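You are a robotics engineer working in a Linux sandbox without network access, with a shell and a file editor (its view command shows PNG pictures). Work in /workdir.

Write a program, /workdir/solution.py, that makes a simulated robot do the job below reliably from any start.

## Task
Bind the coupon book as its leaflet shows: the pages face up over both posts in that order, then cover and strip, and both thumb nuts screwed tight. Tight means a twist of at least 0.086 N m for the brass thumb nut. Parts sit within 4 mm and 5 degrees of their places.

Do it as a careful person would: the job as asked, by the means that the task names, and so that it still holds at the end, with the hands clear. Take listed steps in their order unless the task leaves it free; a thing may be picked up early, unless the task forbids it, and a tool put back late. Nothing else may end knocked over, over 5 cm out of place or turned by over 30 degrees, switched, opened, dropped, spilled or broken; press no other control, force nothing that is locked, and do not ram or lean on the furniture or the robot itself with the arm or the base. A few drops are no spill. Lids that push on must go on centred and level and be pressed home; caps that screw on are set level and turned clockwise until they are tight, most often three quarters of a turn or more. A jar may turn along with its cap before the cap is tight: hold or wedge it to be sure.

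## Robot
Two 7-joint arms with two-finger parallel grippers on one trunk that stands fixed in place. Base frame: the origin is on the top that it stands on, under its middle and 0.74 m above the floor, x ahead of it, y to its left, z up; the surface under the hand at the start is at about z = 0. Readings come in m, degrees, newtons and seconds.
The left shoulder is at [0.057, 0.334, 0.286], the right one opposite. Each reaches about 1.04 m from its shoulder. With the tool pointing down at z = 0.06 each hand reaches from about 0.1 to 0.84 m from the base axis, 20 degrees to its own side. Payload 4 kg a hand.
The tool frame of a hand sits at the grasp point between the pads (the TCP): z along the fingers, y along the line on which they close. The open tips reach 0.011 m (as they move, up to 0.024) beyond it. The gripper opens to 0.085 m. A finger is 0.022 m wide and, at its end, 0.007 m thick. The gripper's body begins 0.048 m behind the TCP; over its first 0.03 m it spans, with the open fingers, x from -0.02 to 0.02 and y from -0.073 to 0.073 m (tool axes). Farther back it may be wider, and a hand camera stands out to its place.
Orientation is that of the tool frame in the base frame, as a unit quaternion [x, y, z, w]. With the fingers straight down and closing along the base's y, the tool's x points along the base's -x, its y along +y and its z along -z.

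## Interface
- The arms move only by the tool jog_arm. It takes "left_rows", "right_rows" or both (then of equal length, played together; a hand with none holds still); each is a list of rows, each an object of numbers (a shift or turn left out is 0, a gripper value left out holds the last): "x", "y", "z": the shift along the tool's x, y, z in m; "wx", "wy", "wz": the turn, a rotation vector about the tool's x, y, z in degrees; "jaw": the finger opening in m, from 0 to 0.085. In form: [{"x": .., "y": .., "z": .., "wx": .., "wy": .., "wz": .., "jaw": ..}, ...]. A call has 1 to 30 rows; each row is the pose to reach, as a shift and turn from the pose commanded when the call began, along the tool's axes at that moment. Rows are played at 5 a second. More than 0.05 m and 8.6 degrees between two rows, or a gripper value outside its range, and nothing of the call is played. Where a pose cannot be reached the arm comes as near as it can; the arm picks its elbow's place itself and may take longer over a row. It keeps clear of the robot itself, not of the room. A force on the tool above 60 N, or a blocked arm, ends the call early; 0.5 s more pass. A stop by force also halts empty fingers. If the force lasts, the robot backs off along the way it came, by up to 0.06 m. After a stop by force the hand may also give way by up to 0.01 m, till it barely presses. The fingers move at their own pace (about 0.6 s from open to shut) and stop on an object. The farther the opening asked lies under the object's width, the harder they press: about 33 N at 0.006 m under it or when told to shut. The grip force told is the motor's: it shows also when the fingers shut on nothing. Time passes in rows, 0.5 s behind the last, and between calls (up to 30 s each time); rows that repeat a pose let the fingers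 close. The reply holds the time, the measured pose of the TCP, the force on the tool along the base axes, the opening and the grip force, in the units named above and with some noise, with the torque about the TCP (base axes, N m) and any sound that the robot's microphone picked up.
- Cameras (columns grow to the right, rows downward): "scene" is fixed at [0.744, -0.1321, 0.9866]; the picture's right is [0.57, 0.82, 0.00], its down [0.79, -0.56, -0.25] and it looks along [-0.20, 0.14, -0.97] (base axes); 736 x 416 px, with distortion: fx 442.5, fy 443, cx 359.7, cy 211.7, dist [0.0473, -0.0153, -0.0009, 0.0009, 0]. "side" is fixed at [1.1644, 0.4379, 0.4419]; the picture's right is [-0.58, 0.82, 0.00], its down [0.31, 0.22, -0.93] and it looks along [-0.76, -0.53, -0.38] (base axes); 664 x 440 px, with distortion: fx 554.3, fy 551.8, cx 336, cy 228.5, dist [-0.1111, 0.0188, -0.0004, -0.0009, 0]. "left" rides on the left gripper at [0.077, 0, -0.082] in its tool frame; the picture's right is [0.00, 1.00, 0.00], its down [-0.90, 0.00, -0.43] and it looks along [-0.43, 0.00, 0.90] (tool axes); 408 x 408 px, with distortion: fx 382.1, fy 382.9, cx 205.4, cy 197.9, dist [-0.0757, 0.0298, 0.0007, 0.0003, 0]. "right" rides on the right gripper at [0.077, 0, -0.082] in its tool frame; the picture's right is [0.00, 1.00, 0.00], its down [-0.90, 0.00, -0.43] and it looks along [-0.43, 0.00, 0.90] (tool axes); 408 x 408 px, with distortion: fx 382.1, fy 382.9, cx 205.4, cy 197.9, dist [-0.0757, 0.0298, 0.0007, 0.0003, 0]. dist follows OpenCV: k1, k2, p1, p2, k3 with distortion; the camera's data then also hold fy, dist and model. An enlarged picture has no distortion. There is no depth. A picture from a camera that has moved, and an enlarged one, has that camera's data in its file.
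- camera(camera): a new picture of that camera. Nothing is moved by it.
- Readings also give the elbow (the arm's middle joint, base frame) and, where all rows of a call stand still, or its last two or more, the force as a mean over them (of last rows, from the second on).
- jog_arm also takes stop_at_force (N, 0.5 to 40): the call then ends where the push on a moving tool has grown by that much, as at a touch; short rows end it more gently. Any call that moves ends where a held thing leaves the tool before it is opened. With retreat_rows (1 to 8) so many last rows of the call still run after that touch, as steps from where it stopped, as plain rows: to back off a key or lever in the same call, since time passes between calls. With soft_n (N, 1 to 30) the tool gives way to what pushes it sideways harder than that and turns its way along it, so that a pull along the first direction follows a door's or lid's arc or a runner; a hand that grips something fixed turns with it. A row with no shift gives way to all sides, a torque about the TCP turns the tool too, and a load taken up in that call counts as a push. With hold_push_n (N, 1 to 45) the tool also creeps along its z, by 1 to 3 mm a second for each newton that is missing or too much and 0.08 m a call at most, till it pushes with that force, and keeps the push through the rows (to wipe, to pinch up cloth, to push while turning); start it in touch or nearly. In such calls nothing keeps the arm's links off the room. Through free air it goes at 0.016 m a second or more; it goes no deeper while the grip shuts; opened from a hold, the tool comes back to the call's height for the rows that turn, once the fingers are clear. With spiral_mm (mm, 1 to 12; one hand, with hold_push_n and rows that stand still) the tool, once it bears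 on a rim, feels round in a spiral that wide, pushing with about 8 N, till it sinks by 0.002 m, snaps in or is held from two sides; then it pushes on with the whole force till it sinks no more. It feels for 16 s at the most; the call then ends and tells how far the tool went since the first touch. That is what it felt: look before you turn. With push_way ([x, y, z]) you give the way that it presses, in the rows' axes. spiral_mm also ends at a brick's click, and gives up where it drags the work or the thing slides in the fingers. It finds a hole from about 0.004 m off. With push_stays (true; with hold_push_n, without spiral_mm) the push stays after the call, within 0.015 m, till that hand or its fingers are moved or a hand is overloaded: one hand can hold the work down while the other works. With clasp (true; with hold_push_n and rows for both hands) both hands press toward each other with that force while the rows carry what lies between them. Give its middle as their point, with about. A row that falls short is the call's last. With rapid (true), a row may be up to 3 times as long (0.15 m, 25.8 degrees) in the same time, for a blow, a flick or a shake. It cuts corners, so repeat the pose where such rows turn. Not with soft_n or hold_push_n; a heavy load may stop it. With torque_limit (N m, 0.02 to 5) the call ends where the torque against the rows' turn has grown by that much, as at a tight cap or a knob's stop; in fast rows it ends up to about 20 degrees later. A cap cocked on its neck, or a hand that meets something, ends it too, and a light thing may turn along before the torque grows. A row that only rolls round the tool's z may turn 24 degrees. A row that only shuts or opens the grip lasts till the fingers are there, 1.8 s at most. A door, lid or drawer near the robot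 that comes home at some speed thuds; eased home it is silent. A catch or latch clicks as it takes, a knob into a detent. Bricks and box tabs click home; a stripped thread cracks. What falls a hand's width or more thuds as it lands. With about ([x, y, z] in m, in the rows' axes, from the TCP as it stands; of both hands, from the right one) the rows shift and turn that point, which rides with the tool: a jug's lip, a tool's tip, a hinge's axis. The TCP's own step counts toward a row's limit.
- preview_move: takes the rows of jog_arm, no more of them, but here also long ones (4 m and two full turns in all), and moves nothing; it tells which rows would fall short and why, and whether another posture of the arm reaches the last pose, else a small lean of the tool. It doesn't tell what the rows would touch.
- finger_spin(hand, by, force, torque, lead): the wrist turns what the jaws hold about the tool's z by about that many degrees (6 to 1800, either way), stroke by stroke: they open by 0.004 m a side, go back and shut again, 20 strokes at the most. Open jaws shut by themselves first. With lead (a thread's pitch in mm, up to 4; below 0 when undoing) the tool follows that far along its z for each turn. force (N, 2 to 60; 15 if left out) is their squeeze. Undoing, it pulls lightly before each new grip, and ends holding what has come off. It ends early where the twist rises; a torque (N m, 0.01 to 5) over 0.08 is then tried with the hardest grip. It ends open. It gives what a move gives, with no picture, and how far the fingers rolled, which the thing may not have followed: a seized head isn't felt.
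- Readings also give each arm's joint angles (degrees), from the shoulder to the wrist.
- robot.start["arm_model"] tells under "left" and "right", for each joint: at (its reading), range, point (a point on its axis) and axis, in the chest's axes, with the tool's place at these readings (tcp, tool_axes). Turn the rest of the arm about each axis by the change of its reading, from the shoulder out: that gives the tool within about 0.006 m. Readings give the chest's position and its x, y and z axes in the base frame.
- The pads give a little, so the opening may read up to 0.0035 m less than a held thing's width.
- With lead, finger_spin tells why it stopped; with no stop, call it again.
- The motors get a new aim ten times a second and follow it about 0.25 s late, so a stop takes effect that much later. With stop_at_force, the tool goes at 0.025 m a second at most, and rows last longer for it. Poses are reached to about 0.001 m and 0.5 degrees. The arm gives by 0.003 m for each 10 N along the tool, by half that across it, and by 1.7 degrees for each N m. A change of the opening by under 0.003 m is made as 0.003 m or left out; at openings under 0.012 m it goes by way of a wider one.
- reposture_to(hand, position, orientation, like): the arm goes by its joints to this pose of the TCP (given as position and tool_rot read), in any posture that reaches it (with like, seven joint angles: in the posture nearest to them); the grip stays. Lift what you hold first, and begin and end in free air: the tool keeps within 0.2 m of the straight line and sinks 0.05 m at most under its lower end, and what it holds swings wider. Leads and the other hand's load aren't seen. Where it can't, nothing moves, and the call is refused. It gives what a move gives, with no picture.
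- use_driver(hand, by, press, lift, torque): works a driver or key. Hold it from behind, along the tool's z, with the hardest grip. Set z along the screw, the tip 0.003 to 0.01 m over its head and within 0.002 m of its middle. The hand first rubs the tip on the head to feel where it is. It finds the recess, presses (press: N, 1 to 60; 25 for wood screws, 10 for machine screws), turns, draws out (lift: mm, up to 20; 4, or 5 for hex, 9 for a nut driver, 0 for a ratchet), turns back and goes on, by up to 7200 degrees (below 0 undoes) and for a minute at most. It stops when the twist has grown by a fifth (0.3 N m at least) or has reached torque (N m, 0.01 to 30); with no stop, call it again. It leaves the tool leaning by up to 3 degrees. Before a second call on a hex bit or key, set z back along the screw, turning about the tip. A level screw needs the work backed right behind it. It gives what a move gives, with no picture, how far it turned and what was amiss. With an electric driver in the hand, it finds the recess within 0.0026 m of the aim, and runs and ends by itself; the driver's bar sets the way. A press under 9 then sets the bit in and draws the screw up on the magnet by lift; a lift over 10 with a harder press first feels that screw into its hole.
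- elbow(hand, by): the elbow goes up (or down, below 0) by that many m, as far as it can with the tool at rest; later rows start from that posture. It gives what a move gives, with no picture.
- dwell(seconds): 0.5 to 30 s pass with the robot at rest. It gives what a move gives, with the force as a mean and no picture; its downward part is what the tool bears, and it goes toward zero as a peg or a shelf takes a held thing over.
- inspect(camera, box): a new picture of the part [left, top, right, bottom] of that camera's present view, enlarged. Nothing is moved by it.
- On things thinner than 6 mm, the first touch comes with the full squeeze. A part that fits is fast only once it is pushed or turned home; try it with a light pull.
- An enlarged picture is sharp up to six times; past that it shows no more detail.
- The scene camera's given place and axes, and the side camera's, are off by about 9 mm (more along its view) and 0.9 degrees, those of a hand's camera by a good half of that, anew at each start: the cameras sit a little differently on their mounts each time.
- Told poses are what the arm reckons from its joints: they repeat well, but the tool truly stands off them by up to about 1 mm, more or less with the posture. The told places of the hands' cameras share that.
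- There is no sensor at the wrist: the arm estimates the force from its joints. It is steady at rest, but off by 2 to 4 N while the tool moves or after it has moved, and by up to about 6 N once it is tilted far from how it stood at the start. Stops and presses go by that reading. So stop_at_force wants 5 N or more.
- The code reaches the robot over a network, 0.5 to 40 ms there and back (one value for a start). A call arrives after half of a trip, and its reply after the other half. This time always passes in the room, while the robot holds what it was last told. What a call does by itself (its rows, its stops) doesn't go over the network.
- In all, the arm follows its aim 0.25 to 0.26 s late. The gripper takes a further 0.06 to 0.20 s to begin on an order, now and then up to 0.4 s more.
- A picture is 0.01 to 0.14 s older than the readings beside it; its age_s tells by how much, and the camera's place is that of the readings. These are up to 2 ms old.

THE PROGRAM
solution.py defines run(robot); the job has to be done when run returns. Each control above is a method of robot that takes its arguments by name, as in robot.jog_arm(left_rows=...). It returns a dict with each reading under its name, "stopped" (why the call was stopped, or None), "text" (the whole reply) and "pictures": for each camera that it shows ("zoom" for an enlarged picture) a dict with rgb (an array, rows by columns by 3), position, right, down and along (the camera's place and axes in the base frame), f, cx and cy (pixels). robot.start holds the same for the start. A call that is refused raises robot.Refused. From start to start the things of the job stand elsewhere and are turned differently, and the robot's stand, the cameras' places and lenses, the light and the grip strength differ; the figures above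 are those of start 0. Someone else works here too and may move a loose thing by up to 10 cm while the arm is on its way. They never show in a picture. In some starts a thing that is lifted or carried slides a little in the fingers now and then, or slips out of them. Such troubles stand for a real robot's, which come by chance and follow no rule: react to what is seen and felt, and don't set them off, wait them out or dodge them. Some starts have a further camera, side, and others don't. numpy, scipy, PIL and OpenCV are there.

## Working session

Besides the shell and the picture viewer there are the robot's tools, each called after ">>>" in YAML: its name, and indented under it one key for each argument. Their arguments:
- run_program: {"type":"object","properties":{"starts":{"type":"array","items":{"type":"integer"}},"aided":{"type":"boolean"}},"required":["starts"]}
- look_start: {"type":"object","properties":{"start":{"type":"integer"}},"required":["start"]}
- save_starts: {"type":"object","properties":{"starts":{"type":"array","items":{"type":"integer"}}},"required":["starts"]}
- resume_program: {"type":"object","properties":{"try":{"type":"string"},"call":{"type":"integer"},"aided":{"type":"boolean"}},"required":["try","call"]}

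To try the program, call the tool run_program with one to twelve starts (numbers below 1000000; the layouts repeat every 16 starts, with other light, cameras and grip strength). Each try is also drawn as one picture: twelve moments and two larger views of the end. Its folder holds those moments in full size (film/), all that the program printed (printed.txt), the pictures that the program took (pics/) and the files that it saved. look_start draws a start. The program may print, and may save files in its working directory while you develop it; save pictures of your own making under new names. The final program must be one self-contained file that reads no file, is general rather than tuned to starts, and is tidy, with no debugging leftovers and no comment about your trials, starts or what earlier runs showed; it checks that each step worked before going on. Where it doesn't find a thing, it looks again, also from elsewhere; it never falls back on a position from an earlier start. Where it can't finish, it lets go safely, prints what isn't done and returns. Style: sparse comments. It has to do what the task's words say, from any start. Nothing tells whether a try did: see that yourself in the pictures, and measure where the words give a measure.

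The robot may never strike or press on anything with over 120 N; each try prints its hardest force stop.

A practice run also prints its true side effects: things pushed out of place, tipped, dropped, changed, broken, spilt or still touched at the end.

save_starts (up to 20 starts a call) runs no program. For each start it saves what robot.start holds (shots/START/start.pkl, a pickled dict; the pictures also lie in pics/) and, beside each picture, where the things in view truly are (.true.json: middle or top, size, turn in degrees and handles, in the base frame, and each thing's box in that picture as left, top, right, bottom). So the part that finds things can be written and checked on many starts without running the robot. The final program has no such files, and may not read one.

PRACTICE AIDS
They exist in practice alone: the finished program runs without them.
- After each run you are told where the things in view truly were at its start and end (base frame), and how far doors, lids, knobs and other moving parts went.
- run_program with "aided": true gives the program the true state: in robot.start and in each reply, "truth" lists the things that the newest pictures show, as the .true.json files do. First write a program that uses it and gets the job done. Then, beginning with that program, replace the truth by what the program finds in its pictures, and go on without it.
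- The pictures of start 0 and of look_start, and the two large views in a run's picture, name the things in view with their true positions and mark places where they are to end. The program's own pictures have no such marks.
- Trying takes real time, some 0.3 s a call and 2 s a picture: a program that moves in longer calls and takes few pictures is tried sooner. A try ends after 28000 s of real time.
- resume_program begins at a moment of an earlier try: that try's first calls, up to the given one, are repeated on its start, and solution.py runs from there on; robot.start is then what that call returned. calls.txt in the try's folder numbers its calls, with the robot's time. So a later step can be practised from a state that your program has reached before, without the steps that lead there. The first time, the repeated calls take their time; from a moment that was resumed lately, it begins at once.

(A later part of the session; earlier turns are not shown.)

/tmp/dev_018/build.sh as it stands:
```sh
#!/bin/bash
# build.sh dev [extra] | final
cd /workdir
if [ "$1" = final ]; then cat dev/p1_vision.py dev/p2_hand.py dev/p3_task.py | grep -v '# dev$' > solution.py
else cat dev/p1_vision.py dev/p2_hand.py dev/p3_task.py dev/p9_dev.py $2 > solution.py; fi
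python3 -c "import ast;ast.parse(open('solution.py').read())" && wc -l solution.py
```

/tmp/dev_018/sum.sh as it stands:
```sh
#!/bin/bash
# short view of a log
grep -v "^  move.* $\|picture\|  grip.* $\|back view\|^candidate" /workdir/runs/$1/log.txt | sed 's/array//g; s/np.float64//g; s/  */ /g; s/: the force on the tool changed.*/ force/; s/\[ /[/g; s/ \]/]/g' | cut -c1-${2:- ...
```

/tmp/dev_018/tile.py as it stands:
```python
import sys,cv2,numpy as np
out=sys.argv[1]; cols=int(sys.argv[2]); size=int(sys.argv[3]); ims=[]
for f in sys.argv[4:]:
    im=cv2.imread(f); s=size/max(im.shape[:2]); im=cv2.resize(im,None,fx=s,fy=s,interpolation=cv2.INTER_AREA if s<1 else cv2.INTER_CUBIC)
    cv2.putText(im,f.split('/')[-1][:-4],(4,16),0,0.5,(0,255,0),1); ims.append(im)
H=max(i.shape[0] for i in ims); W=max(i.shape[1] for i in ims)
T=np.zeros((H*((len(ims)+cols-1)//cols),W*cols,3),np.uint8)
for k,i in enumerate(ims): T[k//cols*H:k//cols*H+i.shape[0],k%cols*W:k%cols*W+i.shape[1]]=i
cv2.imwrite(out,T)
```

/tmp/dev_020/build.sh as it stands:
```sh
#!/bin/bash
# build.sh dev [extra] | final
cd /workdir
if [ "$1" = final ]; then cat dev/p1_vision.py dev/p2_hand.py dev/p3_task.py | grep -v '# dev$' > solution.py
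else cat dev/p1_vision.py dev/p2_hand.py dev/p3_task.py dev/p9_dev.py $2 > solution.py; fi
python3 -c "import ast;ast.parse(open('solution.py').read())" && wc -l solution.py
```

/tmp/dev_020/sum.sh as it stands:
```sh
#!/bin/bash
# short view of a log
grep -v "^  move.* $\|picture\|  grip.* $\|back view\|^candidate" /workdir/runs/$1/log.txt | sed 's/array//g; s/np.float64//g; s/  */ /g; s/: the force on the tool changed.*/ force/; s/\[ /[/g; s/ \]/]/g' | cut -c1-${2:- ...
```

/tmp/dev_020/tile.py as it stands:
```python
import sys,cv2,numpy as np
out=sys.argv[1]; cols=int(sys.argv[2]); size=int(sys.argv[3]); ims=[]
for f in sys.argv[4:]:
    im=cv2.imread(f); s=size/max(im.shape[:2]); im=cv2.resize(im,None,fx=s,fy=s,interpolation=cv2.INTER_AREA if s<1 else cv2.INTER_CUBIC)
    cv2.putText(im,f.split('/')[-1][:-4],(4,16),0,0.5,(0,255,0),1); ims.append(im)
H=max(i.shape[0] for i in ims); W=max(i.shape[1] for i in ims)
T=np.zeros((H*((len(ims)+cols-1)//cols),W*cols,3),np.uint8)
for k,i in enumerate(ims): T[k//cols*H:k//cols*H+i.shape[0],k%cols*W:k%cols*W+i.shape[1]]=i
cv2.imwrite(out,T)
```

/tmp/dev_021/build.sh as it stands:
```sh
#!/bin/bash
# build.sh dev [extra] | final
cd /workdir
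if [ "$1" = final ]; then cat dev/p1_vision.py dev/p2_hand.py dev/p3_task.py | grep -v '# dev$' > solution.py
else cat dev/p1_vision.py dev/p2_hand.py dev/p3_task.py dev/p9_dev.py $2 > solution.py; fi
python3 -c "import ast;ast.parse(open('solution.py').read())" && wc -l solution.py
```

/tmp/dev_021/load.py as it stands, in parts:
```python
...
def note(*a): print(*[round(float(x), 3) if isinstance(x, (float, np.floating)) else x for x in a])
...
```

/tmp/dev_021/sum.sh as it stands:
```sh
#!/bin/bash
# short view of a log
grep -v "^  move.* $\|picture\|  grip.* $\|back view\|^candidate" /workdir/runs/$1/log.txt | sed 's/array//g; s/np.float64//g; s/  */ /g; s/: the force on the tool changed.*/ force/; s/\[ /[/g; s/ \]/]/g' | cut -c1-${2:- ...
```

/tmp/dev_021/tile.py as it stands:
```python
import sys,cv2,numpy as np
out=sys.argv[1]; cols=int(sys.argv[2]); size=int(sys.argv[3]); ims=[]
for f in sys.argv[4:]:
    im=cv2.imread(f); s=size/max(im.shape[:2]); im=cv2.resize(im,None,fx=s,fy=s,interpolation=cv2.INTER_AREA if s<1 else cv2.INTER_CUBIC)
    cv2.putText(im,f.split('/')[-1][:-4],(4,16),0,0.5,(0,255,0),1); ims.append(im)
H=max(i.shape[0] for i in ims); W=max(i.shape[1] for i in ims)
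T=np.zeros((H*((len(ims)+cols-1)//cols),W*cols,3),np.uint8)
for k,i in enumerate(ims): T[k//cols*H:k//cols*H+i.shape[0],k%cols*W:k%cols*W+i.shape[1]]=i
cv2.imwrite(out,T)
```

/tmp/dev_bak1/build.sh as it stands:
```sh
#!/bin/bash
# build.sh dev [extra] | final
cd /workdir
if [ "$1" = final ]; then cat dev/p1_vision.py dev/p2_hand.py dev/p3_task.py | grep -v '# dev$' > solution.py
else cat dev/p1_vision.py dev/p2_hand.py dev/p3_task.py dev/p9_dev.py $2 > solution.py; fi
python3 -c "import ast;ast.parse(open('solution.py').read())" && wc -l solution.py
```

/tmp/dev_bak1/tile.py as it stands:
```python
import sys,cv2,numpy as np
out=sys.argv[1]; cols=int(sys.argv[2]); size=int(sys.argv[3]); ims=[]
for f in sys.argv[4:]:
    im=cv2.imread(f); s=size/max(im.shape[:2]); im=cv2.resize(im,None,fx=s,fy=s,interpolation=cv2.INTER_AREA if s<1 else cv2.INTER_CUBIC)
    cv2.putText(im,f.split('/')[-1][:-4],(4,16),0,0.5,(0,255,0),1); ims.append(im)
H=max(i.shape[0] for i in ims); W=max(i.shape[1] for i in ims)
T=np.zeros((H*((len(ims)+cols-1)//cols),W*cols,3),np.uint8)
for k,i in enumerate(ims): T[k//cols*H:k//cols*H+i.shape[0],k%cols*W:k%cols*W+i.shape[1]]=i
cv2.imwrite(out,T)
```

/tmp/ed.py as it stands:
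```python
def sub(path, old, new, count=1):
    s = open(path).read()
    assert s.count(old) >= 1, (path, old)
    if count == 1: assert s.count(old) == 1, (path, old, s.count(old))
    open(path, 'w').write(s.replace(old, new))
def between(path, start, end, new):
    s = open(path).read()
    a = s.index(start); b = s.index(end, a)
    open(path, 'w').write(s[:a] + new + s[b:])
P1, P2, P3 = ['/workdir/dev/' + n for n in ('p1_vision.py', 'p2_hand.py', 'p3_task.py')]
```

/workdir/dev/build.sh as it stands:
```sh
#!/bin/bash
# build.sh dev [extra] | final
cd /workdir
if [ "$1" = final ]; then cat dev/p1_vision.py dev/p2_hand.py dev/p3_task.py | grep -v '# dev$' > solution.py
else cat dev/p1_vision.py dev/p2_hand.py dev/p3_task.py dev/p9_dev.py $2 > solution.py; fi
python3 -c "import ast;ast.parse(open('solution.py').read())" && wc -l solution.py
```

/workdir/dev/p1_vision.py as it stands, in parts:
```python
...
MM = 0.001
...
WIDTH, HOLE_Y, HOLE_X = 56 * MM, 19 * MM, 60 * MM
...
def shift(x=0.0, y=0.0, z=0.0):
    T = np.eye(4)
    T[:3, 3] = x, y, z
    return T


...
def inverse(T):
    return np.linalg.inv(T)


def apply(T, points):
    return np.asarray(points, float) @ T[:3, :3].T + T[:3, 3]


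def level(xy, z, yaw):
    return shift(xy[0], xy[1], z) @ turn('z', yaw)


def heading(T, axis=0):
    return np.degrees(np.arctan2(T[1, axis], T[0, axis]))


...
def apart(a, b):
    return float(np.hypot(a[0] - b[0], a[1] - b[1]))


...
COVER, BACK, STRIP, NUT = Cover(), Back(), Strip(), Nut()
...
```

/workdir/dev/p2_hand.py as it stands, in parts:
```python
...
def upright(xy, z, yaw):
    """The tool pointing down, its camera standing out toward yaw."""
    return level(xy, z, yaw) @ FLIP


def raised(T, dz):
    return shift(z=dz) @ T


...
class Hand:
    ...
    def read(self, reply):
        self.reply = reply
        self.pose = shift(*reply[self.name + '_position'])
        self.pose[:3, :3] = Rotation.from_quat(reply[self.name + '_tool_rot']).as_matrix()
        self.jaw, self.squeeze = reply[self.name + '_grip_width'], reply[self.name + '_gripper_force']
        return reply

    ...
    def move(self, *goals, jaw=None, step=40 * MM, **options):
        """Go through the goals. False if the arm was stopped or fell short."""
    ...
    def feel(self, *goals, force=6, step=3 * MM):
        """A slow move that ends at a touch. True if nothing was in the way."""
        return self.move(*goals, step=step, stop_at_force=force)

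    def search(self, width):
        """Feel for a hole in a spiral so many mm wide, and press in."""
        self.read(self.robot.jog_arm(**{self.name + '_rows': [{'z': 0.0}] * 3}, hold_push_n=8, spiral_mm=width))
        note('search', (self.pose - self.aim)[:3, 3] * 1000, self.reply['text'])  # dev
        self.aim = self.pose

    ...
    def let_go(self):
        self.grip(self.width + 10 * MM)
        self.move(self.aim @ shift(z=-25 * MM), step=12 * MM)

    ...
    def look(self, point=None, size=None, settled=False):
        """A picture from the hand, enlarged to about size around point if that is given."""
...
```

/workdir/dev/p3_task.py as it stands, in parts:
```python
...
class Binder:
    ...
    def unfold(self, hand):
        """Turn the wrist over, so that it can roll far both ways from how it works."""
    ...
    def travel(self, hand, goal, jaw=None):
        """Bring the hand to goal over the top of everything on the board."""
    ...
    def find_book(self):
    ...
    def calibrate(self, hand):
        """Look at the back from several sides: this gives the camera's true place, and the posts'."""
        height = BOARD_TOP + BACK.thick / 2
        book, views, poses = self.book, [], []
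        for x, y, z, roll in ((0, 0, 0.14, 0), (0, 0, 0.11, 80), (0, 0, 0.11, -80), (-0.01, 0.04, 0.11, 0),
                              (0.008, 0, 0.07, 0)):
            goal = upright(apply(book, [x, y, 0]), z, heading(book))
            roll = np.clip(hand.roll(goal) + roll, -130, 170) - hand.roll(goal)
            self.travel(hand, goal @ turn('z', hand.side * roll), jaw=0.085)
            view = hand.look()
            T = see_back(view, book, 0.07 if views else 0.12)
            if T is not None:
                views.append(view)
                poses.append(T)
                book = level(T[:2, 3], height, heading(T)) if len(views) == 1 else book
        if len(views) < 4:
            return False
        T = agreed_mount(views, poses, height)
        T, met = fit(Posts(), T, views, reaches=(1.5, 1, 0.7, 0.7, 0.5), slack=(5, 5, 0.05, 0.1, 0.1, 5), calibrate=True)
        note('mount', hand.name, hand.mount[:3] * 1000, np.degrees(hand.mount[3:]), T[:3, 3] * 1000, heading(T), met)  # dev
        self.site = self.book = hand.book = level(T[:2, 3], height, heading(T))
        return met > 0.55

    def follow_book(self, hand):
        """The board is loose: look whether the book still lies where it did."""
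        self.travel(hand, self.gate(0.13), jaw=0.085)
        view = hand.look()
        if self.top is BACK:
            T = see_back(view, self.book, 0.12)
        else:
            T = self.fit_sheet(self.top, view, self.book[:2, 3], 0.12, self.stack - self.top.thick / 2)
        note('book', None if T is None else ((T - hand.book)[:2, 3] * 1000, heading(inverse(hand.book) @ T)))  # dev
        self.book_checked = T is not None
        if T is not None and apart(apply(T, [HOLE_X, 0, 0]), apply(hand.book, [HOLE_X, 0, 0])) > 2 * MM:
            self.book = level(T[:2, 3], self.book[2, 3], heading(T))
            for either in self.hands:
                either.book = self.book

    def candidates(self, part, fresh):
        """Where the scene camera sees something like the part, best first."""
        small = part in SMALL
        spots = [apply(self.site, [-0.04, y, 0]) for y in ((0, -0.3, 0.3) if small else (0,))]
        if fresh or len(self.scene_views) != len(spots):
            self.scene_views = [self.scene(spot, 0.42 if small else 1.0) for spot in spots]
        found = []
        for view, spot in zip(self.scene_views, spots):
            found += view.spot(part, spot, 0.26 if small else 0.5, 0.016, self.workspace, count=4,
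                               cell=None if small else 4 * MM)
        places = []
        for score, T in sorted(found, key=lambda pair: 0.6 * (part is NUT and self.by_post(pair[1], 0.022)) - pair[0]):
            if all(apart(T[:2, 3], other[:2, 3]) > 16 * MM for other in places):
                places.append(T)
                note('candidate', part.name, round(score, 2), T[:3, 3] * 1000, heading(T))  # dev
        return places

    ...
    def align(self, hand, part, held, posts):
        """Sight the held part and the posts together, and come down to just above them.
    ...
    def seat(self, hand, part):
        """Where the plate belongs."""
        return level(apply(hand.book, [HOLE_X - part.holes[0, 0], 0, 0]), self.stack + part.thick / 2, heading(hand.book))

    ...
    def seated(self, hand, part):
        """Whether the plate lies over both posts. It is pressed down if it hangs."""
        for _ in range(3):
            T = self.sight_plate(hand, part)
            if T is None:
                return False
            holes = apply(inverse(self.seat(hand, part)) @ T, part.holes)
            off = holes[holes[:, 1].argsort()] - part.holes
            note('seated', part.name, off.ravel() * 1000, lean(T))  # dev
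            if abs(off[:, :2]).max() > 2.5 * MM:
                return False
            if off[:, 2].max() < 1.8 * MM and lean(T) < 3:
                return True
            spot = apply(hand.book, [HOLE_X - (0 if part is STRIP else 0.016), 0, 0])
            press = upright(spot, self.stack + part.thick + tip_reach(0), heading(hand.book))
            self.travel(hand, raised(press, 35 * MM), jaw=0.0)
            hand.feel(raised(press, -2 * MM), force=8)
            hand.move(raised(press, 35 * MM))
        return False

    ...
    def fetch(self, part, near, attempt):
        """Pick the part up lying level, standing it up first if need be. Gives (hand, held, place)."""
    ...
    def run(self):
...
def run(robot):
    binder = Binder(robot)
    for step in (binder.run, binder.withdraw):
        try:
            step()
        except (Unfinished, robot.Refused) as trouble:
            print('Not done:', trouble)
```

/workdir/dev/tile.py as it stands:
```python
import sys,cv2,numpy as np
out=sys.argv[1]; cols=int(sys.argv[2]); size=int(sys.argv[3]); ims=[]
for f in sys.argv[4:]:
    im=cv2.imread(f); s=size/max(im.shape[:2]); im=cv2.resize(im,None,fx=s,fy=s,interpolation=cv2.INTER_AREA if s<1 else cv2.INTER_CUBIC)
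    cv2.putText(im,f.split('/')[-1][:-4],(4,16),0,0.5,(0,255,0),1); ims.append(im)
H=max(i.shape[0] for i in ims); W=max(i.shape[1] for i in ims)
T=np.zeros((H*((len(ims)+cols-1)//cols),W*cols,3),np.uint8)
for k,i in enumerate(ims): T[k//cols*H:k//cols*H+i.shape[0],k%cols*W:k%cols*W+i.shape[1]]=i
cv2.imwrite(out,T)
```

```bash
cd /workdir; cat > /tmp/e.py <<'EOF'
exec(open('/tmp/ed.py').read())
between(P3, "        if T is not None and apart(apply(T, [HOLE_X, 0, 0])", "    def candidates(", '''        if T is not None:
            self.book = level(T[:2, 3], self.book[2, 3], heading(T))
        for either in self.hands:
            if max(map(apart, apply(self.book, BACK.holes), apply(either.book, BACK.holes))) > 2 * MM and T is not None:
                either.book = self.book

''')
sub(P3, '''        if T is not None:
            self.book = level(T[:2, 3], self.book[2, 3], heading(T))
        for either in self.hands:
            if max(map(apart, apply(self.book, BACK.holes), apply(either.book, BACK.holes))) > 2 * MM and T is not None:
''', '''        if T is None:
            return
        self.book = level(T[:2, 3], self.book[2, 3], heading(T))
        for either in self.hands:
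            if max(map(apart, apply(self.book, BACK.holes), apply(either.book, BACK.holes))) > 2 * MM:
''')
EOF
python3 /tmp/e.py; cat > dev/x4.py <<'EOF'


def _run(self):
    for hand in self.hands:
        self.unfold(hand)
    self.find_book()
    k = int(self.robot.start['pictures']['scene']['rgb'].sum()) % 1000
    rng = np.random.default_rng(k)
    for post in (0, 1):
        for attempt in range(4):
            hand, held, near = self.fetch(NUT, None, attempt)
            if held is None: continue
            aligned = self.align(hand, NUT, held, [post])
            if aligned is None: continue
            held, tips, touch = aligned
            a = rng.uniform(0, 6.28); r = rng.choice([0, 1.3, 1.8, 2.5], p=[.2, .3, .3, .2])
            off = shift(r * MM * np.cos(a), r * MM * np.sin(a))
            note('OFFSET', r, np.degrees(a))
            touch = off @ touch
            hand.move(raised(touch, 2.5 * MM))
            hand.feel(raised(touch, 0.7 * MM), raised(touch, -7 * MM), force=7, step=1.5 * MM)
            note('sunk', (touch - hand.pose)[2, 3] * 1000)
            hand.search(3)
            note('sunk after', (touch - hand.pose)[2, 3] * 1000, 'from the post', (hand.pose - inverse(off) @ touch)[:2, 3] * 1000, hand.jaw, hand.squeeze)
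            hand.look(tips.mean(0), 0.08)
            hand.let_go()
            self.travel(hand, upright(self.seat(hand, STRIP)[:2, 3], 0.095, heading(self.book)), jaw=0.085)
            hand.look(tips.mean(0), 0.08)
            self.follow_book(hand)
            break
Binder.run = _run
EOF
dev/build.sh dev dev/x4.py
```

```text
1497 solution.py
```

>>> run_program:
  starts: [1,7,12,13]

```text
start 1: the program ran to its end; ended at 333 s after 172 calls; force stops 0; side effects: none; picture: runs/022_start1/film.png
truly, at the start (base frame, m): purple coupon page middle [0.504, 0.167, 0.019], turned 43.0 degrees; blue coupon page middle [0.379, -0.195, 0.019], turned 48.0 degrees; teal coupon page middle [0.69, 0.116, 0.019], turned 47.0 degrees; green coupon page middle [0.328, -0.01, 0.019], turned 42.0 degrees; yellow coupon page middle [0.622, 0.049, 0.019], turned 42.0 degrees; orange coupon page middle [0.261, -0.077, 0.019], turned 47.0 degrees; red coupon page middle [0.572, 0.235, 0.019], turned 48.0 degrees; cream heart cover middle [0.443, -0.125, 0.02], turned 47.0 degrees; walnut binding strip middle [0.512, -0.059, 0.013], turned -113.0 degrees; brass thumb nut middle [0.583, -0.002, 0.015], turned 11.0 degrees; brass thumb nut middle [0.576, -0.088, 0.015], turned 144.0 degrees; coupon book leaflet middle [0.233, 0.245, 0.133], turned 45.0 degrees; coupon book back middle [0.453, 0.042, 0.027], turned 45.0 degrees; coupon book board middle [0.474, 0.021, 0.009], turned 45.0 degrees
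truly, at the end (base frame, m): purple coupon page middle [0.505, 0.167, 0.019], turned 43.0 degrees; blue coupon page middle [0.379, -0.195, 0.019], turned 48.0 degrees; teal coupon page middle [0.69, 0.116, 0.019], turned 47.0 degrees; green coupon page middle [0.328, -0.01, 0.019], turned 42.0 degrees; yellow coupon page middle [0.623, 0.049, 0.019], turned 42.0 degrees; orange coupon page middle [0.261, -0.077, 0.019], turned 47.0 degrees; red coupon page middle [0.572, 0.235, 0.019], turned 48.0 degrees; cream heart cover middle [0.443, -0.125, 0.02], turned 47.0 degrees; walnut binding strip middle [0.512, -0.059, 0.013], turned -113.0 degrees; brass thumb nut middle [0.397, 0.072, 0.048], turned 15.0 degrees; brass thumb nut middle [0.423, 0.099, 0.048], turned 59.0 degrees; coupon book leaflet middle [0.233, 0.245, 0.133], turned 45.0 degrees; old order card middle [-0.025, 0.548, 0.161], turned 48.0 degrees

start 7: the program ran to its end; ended at 301 s after 158 calls; force stops 0; side effects: none; picture: runs/022_start7/film.png
truly, at the start (base frame, m): purple coupon page middle [0.328, 0.009, 0.019], turned 133.0 degrees; blue coupon page middle [0.69, -0.116, 0.019], turned 138.0 degrees; teal coupon page middle [0.379, 0.195, 0.019], turned 137.0 degrees; green coupon page middle [0.505, -0.167, 0.019], turned 132.0 degrees; yellow coupon page middle [0.446, 0.127, 0.019], turned 132.0 degrees; orange coupon page middle [0.572, -0.234, 0.019], turned 137.0 degrees; red coupon page middle [0.26, 0.077, 0.019], turned 138.0 degrees; cream heart cover middle [0.62, -0.052, 0.02], turned 137.0 degrees; walnut binding strip middle [0.528, 0.085, 0.013], turned 83.0 degrees; brass thumb nut middle [0.762, -0.12, 0.015], turned -37.0 degrees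; brass thumb nut middle [0.573, -0.019, 0.015], turned 95.0 degrees; coupon book back middle [0.453, -0.042, 0.027], turned 135.0 degrees; coupon book board middle [0.474, -0.021, 0.009], turned 135.0 degrees; coupon book leaflet middle [0.26, -0.226, 0.133], turned 133.0 degrees
truly, at the end (base frame, m): purple coupon page middle [0.328, 0.009, 0.019], turned 133.0 degrees; blue coupon page middle [0.69, -0.116, 0.019], turned 138.0 degrees; teal coupon page middle [0.379, 0.195, 0.019], turned 137.0 degrees; green coupon page middle [0.505, -0.168, 0.019], turned 132.0 degrees; yellow coupon page middle [0.446, 0.127, 0.019], turned 132.0 degrees; orange coupon page middle [0.572, -0.235, 0.019], turned 137.0 degrees; red coupon page middle [0.261, 0.076, 0.019], turned 138.0 degrees; cream heart cover middle [0.62, -0.052, 0.02], turned 137.0 degrees; walnut binding strip middle [0.528, 0.085, 0.013], turned 83.0 degrees; brass thumb nut middle [0.397, -0.072, 0.048], turned -23.0 degrees; brass thumb nut middle [0.425, -0.097, 0.048], turned 93.0 degrees; coupon book leaflet middle [0.266, -0.258, 0.133], turned 133.0 degrees

start 12: the program ran to its end; ended at 259 s after 141 calls; force stops 0; side effects: none; picture: runs/022_start12/film.png
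truly, at the start (base frame, m): purple coupon page middle [0.388, 0.025, 0.019], turned 88.0 degrees; blue coupon page middle [0.555, -0.32, 0.019], turned 93.0 degrees; teal coupon page middle [0.555, 0.12, 0.019], turned 92.0 degrees; green coupon page middle [0.388, -0.225, 0.019], turned 87.0 degrees; yellow coupon page middle [0.555, 0.025, 0.019], turned 87.0 degrees; orange coupon page middle [0.388, -0.32, 0.019], turned 92.0 degrees; red coupon page middle [0.388, 0.12, 0.019], turned 93.0 degrees; cream heart cover middle [0.552, -0.225, 0.02], turned 92.0 degrees; walnut binding strip middle [0.617, -0.042, 0.013], turned -8.0 degrees; brass thumb nut middle [0.621, -0.392, 0.015], turned -2.0 degrees; brass thumb nut middle [0.543, -0.158, 0.015], turned -108.0 degrees; coupon book back middle [0.44, -0.1, 0.027], turned 90.0 degrees; coupon book board middle [0.47, -0.1, 0.009], turned 90.0 degrees; coupon book leaflet middle [0.176, -0.063, 0.133], turned 90.0 degrees
truly, at the end (base frame, m): purple coupon page middle [0.389, 0.027, 0.019], turned 88.0 degrees; blue coupon page middle [0.556, -0.318, 0.019], turned 93.0 degrees; teal coupon page middle [0.556, 0.122, 0.019], turned 92.0 degrees; green coupon page middle [0.389, -0.223, 0.019], turned 87.0 degrees; yellow coupon page middle [0.556, 0.026, 0.019], turned 87.0 degrees; orange coupon page middle [0.389, -0.318, 0.019], turned 92.0 degrees; red coupon page middle [0.389, 0.122, 0.019], turned 93.0 degrees; cream heart cover middle [0.552, -0.223, 0.02], turned 92.0 degrees; walnut binding strip middle [0.617, -0.04, 0.013], turned -8.0 degrees; brass thumb nut middle [0.38, -0.118, 0.048], turned -21.0 degrees; brass thumb nut middle [0.38, -0.08, 0.048], turned -133.0 degrees

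start 13: the program ran to its end; ended at 247 s after 123 calls; force stops 0; side effects: none; picture: runs/022_start13/film.png
truly, at the start (base frame, m): purple coupon page middle [0.504, 0.167, 0.019], turned 43.0 degrees; blue coupon page middle [0.379, -0.195, 0.019], turned 48.0 degrees; teal coupon page middle [0.69, 0.116, 0.019], turned 47.0 degrees; green coupon page middle [0.328, -0.01, 0.019], turned 42.0 degrees; yellow coupon page middle [0.622, 0.049, 0.019], turned 42.0 degrees; orange coupon page middle [0.261, -0.077, 0.019], turned 47.0 degrees; red coupon page middle [0.572, 0.235, 0.019], turned 48.0 degrees; cream heart cover middle [0.443, -0.125, 0.02], turned 47.0 degrees; walnut binding strip middle [0.515, -0.065, 0.013], turned -123.0 degrees; brass thumb nut middle [0.294, -0.231, 0.015], turned 116.0 degrees; brass thumb nut middle [0.578, -0.081, 0.015], turned 41.0 degrees; coupon book leaflet middle [0.275, 0.237, 0.133], turned 40.0 degrees; coupon book board middle [0.474, 0.021, 0.009], turned 45.0 degrees; coupon book back middle [0.453, 0.042, 0.027], turned 45.0 degrees
truly, at the end (base frame, m): purple coupon page middle [0.505, 0.167, 0.019], turned 43.0 degrees; blue coupon page middle [0.379, -0.195, 0.019], turned 48.0 degrees; teal coupon page middle [0.69, 0.116, 0.019], turned 47.0 degrees; green coupon page middle [0.328, -0.01, 0.019], turned 42.0 degrees; yellow coupon page middle [0.623, 0.049, 0.019], turned 42.0 degrees; orange coupon page middle [0.261, -0.077, 0.019], turned 47.0 degrees; red coupon page middle [0.572, 0.235, 0.019], turned 48.0 degrees; cream heart cover middle [0.443, -0.125, 0.02], turned 47.0 degrees; walnut binding strip middle [0.515, -0.065, 0.013], turned -123.0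 degrees; brass thumb nut middle [0.403, 0.066, 0.048], turned 26.0 degrees; brass thumb nut middle [0.43, 0.093, 0.048], turned -63.0 degrees; coupon book leaflet middle [0.275, 0.237, 0.133], turned 40.0 degrees; old order card middle [-0.025, 0.548, 0.161], turned 48.0 degrees
```

```bash
cd /workdir; for s in 1 7 12 13; do echo == $s; grep -A14 "^OFFSET" runs/022_start$s/log.txt | grep "OFFSET\|sunk\|search\|stopped\|the \|^book" | cut -c1-420; grep "^book" runs/022_start$s/log.txt; done; grep -A12 "^search" runs/022_start1/log.txt | head -30
```

```text
== 1
OFFSET 1.3 355.385
  move right [427.03  97.16  64.87] miss [-0.64  0.57  3.3 ] [ 0.56 -0.02 -0.36] F [-0.1, -0.5, 0.3] jaw 0.015 19.8 q [  28.   56.  -42.   77. -143.  -62. -120.] 189.8 stopped in row 14 (right hand): the force on the tool changed by as much as was asked; the commanded pose now lies on the row's line, as far along as the tool got
sunk 3.673
search [ 1.6  1.6 -4.7] time_s: 206.9
OFFSET 1.8 356.366
  move left [398.35  71.79  65.5 ] miss [-0.36  0.79  5.4 ] [-0.47  0.12  0.21] F [-0.6, -0.5, 0.8] jaw 0.015 19.9 q [   2.   48.  -56.  109. -128.  -51.  -38.] 297.8 stopped in row 11 (left hand): the force on the tool changed by as much as was asked; the commanded pose now lies on the row's line, as far along as the tool got
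sunk 1.603
search [-0.5 -0.4 -9.2] time_s: 314.9
book (array([0.68, 1.69]), np.float64(0.0045720648635341225))
book (array([-3.29,  5.26]), np.float64(1.6072730607885901))
== 7
OFFSET 1.3 292.139
sunk 5.038
search [-1.65  2.91 -2.24] time_s: 211.4
OFFSET 1.8 318.589
  move right [ 423.3  -101.04   66.03] miss [ 1.21 -0.24  8.8 ] [-0.19 -0.04  0.09] F [0.4, -1.0, 1.1] jaw 0.015 21.8 q [  -4.   45.  -54.  113. -125.  -44.  -36.] 269.4 stopped in row 9 (right hand): the force on the tool changed by as much as was asked; the commanded pose now lies on the row's line, as far along as the tool got
sunk -1.873
search [-1.4  0.  -3.6] time_s: 286.5
book (array([1.44, 0.32]), np.float64(0.2565326200684863))
book (array([-5.08, -1.35]), np.float64(3.6487642804986327))
== 12
OFFSET 2.5 117.536
  move right [378.33 -79.29  65.53] miss [0.86 0.13 6.06] [-0.04 -0.12 -0.03] F [0.7, -0.4, 0.8] jaw 0.015 12.6 q [   8.   42.  -46.  112. -136.  -45.  -80.] 165.5 stopped in row 12 (right hand): the force on the tool changed by as much as was asked; the commanded pose now lies on the row's line, as far along as the tool got
sunk 0.926
search [ 0.  -1.4 -6.1] time_s: 171.6
OFFSET 0.0 152.108
  move right [ 380.07 -119.36   65.48] miss [0.1  0.2  2.92] [-0.1   0.05  0.31] F [-1.4, 0.0, 0.3] jaw 0.014 20.4 q [   0.   41.  -47.  116. -136.  -42.  -75.] 227.7 stopped in row 14 (right hand): the force on the tool changed by as much as was asked; the commanded pose now lies on the row's line, as far along as the tool got
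sunk 4.081
search [-2.3 -0.5 -2.5] time_s: 244.6
book (array([-0.16,  0.82]), np.float64(-0.04302308007769857))
book (array([0.23, 0.83]), np.float64(-0.0716519838198244))
== 13
OFFSET 1.8 341.006
  move right [426.59  97.64  65.31] miss [-1.34  0.21  3.77] [ 0.08  0.09 -0.16] F [-1.2, 1.5, 1.6] jaw 0.015 16.9 q [  28.   57.  -43.   76. -142.  -64. -121.] 141.0 stopped in row 14 (right hand): the force on the tool changed by as much as was asked; the commanded pose now lies on the row's line, as far along as the tool got
sunk 3.213
search [ 3.8 -4.1 -8.2] time_s: 158.1
OFFSET 1.3 13.669
  move right [404.84  67.48  65.56] miss [-0.43  0.54  5.31] [-0.45  0.14  0.19] F [0.4, -0.5, -1.1] jaw 0.015 17.6 q [  27.   53.  -40.   84. -145.  -60. -119.] 214.3 stopped in row 12 (right hand): the force on the tool changed by as much as was asked; the commanded pose now lies on the row's line, as far along as the tool got
sunk 1.661
search [-2.5 -1.3 -7.4] time_s: 231.4
book (array([ 6.75, -4.22]), np.float64(0.7462566779017824))
book None
search [ 1.6  1.6 -4.7] time_s: 206.9
left_position: [0.3595, 0.4697, 0.3803]
left_tool_rot: [-0.174, 0.985, -0.001, -0.002]
left_force: [0.1, -0.7, 0.9]
left_mean force: [0.16, -0.74, 0.87]
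left_moment: [0.1, -0.04, 0.06]
left_grip_width: 0.0853
left_gripper_force: 0.1
left_joint angles: [-82.6, 8.3, -65.7, 89.2, -172.6, -87.6, -3.3]
left_elbow: [0.0581, 0.3862, 0.7031]
right_position: [0.4279, 0.0988, 0.0635]
right_tool_rot: [0.416, 0.909, -0.008, -0.024]
right_force: [-3.1, -5.8, 9.0]
--
search [-0.5 -0.4 -9.2] time_s: 314.9
left_position: [0.397, 0.0712, 0.0617]
left_tool_rot: [0.429, 0.903, -0.005, 0.009]
left_force: [-1.5, -1.9, 9.1]
left_mean force: [-0.53, -1.34, 8.97]
left_moment: [0.0, 0.08, 0.07]
left_grip_width: 0.0143
left_gripper_force: 18.7
left_joint angles: [2.7, 49.1, -54.7, 109.4, -126.6, -50.0, -34.6]
left_elbow: [0.375, 0.3231, 0.5651]
right_position: [0.3591, -0.4707, 0.3727]
right_tool_rot: [0.176, 0.984, 0.003, 0.002]
right_force: [-0.6, -1.4, -0.3]
```

```bash
cd /workdir; for s in 1 7 12 13; do echo == $s; awk '/^OFFSET/{print} /^sunk/{print} /^search/{f=1} /^sunk after/{f=0} f && !/^(left|right|chest|search)/{print "   " $0}' runs/022_start$s/log.txt | cut -c1-420; done
python3 - <<'EOF'
import re,subprocess
fs=[]
for s in (1,7,12,13):
    L=open(f'/workdir/runs/022_start{s}/log.txt').read().split('\n')
    for i,l in enumerate(L):
        if l.startswith('sunk after'):
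            ps=[int(x.split()[1]) for x in L[i:i+14] if x.startswith('  picture')][:2]
            fs+=[f'/workdir/runs/022_start{s}/v{p:03d}.png' for p in ps]
subprocess.run(['python3','/workdir/dev/tile.py','/workdir/t.png','4','380']+fs)
EOF
```

```text
== 1
OFFSET 1.3 355.385
sunk 3.673
   the right tool went since the first touch: [0.0019, 0.0014, -0.0045]
sunk after 8.373 from the post [2.17 1.53] 0.015 19.8
OFFSET 1.8 356.366
sunk 1.603
   the left tool went since the first touch: [-0.0003, 0.0, -0.007]
sunk after 10.803 from the post [ 0.45 -0.7 ] 0.014 18.7
== 7
OFFSET 1.3 292.139
sunk 5.038
   the right tool went since the first touch: [-0.0019, 0.002, -0.0044]
   hardest press of base, trunk or arm so far: 59 N
sunk after 9.238 from the post [-1.16  1.7 ] 0.015 21.7
OFFSET 1.8 318.589
sunk -1.873
   the right tool went since the first touch: [-0.0014, 0.0002, -0.0035]
   hardest press of base, trunk or arm so far: 59 N
sunk after 1.727 from the post [-0.05 -0.75] 0.015 22.0
== 12
OFFSET 2.5 117.536
sunk 0.926
   the right tool went since the first touch: [-0.0001, -0.0017, -0.0056]
   stopped in row 3 (right hand): it sank and bears again, or is held from two sides; the commanded pose is now the measured one
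sunk after 7.026 from the post [-0.39  0.71] 0.015 12.8
OFFSET 0.0 152.108
sunk 4.081
   the right tool went since the first touch: [-0.0024, -0.0006, -0.0024]
sunk after 6.581 from the post [-2.17 -0.74] 0.014 20.6
== 13
OFFSET 1.8 341.006
sunk 3.213
   the right tool went since the first touch: [0.004, -0.0041, -0.0079]
sunk after 11.413 from the post [ 4.51 -3.83] 0.014 15.7
OFFSET 1.3 13.669
sunk 1.661
   the right tool went since the first touch: [-0.0021, -0.0008, -0.0056]
sunk after 9.061 from the post [-1.68 -0.98] 0.015 17.0
```

View /workdir/t.png

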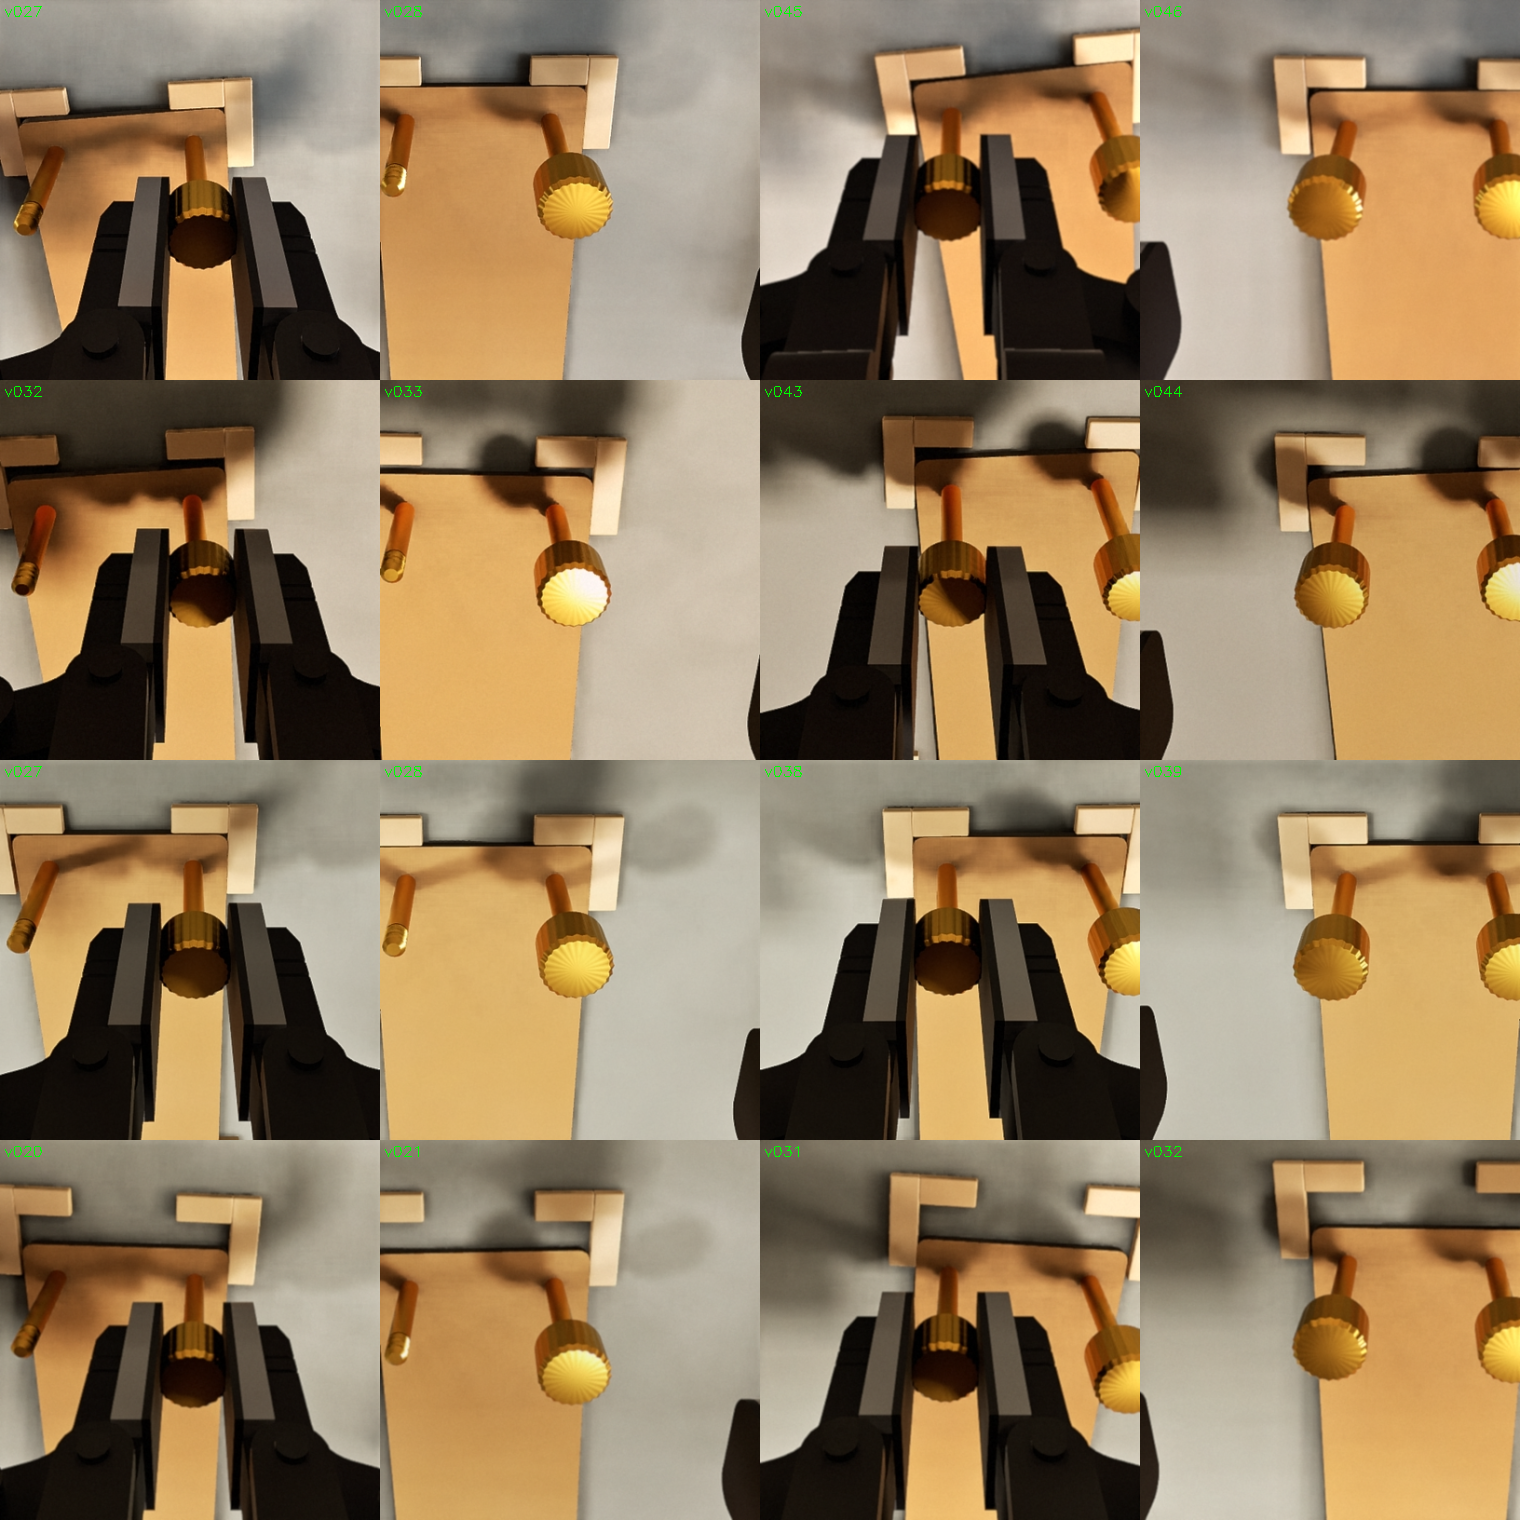

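```bash
cd /workdir; python3 dev/tile.py t.png 3 500 runs/021_start24/v104.png runs/021_start24/v105.png runs/021_start24/v106.png runs/018_start19/v077.png runs/018_start19/v078.png runs/018_start19/v079.png; grep -n "hardest\|stopped" runs/022_start7/log.txt | head -5 | cut -c1-250; dev/sum.sh 022_start7 200 | head -60
```

```text
154:hardest press of base, trunk or arm so far: 59 N
206:  move right [ 423.3  -101.04   66.03] miss [ 1.21 -0.24  8.8 ] [-0.19 -0.04  0.09] F [0.4, -1.0, 1.1] jaw 0.015 21.8 q [  -4.   45.  -54.  113. -125.  -44.  -36.] 269.4 stopped in row 9 (right hand): the force on the tool changed by as much as w
231:hardest press of base, trunk or arm so far: 59 N
mount right [-3.25 1.08 -10.67] [-0.24 0.22 -0.44] [451.22 -43.9 10.5] -134.61 0.718
mount left [-2.95 0.79 -5.86] [-0.23 -0. 0.13] [451.5 -44.28 10.5] -134.661 0.622
small nut [((0.93), ([761.75, -119.2 , 14.]))]
fit nut [760.21 -119.23 15.12] 93.053 0.722 [0.86]
shade top [0.9959383010864258, 1.0461235046386719]
grasp nut [760.21 -119.23 36.98] -150.0 0.0 room 9.123 roll 13.017 of 168 (0.015, 0.0, None)
small nut [((0.94), ([760.5, -119.2, 14.]))]
fit nut [760.35 -118.98 14.62] 86.635 0.816 [0.86]
shade top [1.0310523509979248, 1.0535564422607422]
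grasp nut [760.35 -118.98 36.48] -150.0 0.0 room 8.619 roll 13.001 of 168 (0.015, 0.0, None)
small nut [((0.94), ([760.5, -119.2, 14.]))]
fit nut [760.39 -118.96 14.51] 88.701 0.234 [0.84]
shade top [0.9971334934234619, 1.0648561716079712]
grasp nut [758.66 -119.96 36.37] -150.0 0.0 room 8.509 roll 13.036 of 168 (0.015, 0.25, None)
still there [0.14 -0.01 0.74] 0.812
held nut [-0.39 -0.19 24.51] [-0.66 0.28 -148.58] 0.796 (0, 0, 0) was [-0.24 0. 24.51]
around back [-0.22 -0.5 0.05] 0.036 0.924 (0, 0)
OFFSET 1.3 292.139
sunk 5.038
search [-1.65 2.91 -2.24] time_s: 211.4
left_position: [0.3602, 0.4702, 0.3794]
left_tool_rot: [-0.174, 0.985, -0.004, 0.0]
left_force: [-3.6, -1.6, -0.9]
left_mean force: [-3.57, -1.61, -0.97]
left_moment: [0.34, -0.56, 0.0]
left_grip_width: 0.0853
left_gripper_force: 0.1
left_joint angles: [-79.9, 7.4, -61.4, 89.3, -174.0, -87.2, -1.7]
left_elbow: [0.0601, 0.379, 0.7038]
right_position: [0.3935, -0.0711, 0.0663]
right_tool_rot: [-0.36, 0.933, -0.002, 0.003]
right_force: [1.8, -7.5, 7.5]
right_mean force: [1.41, -1.86, 6.98]
right_moment: [-0.1, -0.05, 0.06]
right_grip_width: 0.0149
right_gripper_force: 21.7
right_joint angles: [-4.8, 74.9, -88.7, 108.5, -103.6, -84.4, -60.7]
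right_elbow: [0.4619, -0.3749, 0.4019]
right joints allow a turn about the tool's z of: [170.0, -240.0]
the right tool went since the first touch: [-0.0019, 0.002, -0.0044]
chest position: [-0.0001, 0.0, 0.2855]
chest axes: [[1.0, 0.0, 0.0001], [0.0, 1.0, 0.0], [-0.0001, 0.0, 1.0]]
hardest press of base, trunk or arm so far: 59 N
sunk after 9.238 from the post [-1.16 1.7] 0.015 21.7
book (([1.44, 0.32]), (0.2565326200684863))
small nut [((0.51), ([572.12, -20.83, 14.]))]
fit nut [572.27 -20.63 15.22] 89.027 6.503 [0.78]
shade top [1.009514570236206, 0.998225212097168]
grasp nut [572.27 -20.63 37.08] -135.0 0.0 room 9.224 roll 13.694 of 168 (0.015, 0.0, None)
still there [-0.05 0.02 0.23] 0.859
held nut [0.89 -0.49 21.98] [-6.92 2.62 -133.55] 0.929 (0, 0, 0) was [-0.06 0. 21.98]
around back [-0.54 0.52 0.07] 0.023 0.907 (0, 0)
OFFSET 1.8 318.589
 move right [423.3 -101.04 66.03] miss [1.21 -0.24 8.8] [-0.19 -0.04 0.09] F [0.4, -1.0, 1.1] jaw 0.015 21.8 q [-4. 45. -54. 113. -125. -44. -36.] 269.4 stopped in row 9 (right hand) force
sunk -1.873
search [-1.4 0. -3.6] time_s: 286.5
left_position: [0.3602, 0.4702, 0.3794]
left_tool_rot: [-0.174, 0.985, -0.004, 0.0]
left_force: [-3.6, -1.4, -0.8]
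left_mean force: [-3.68, -1.48, -0.79]
```

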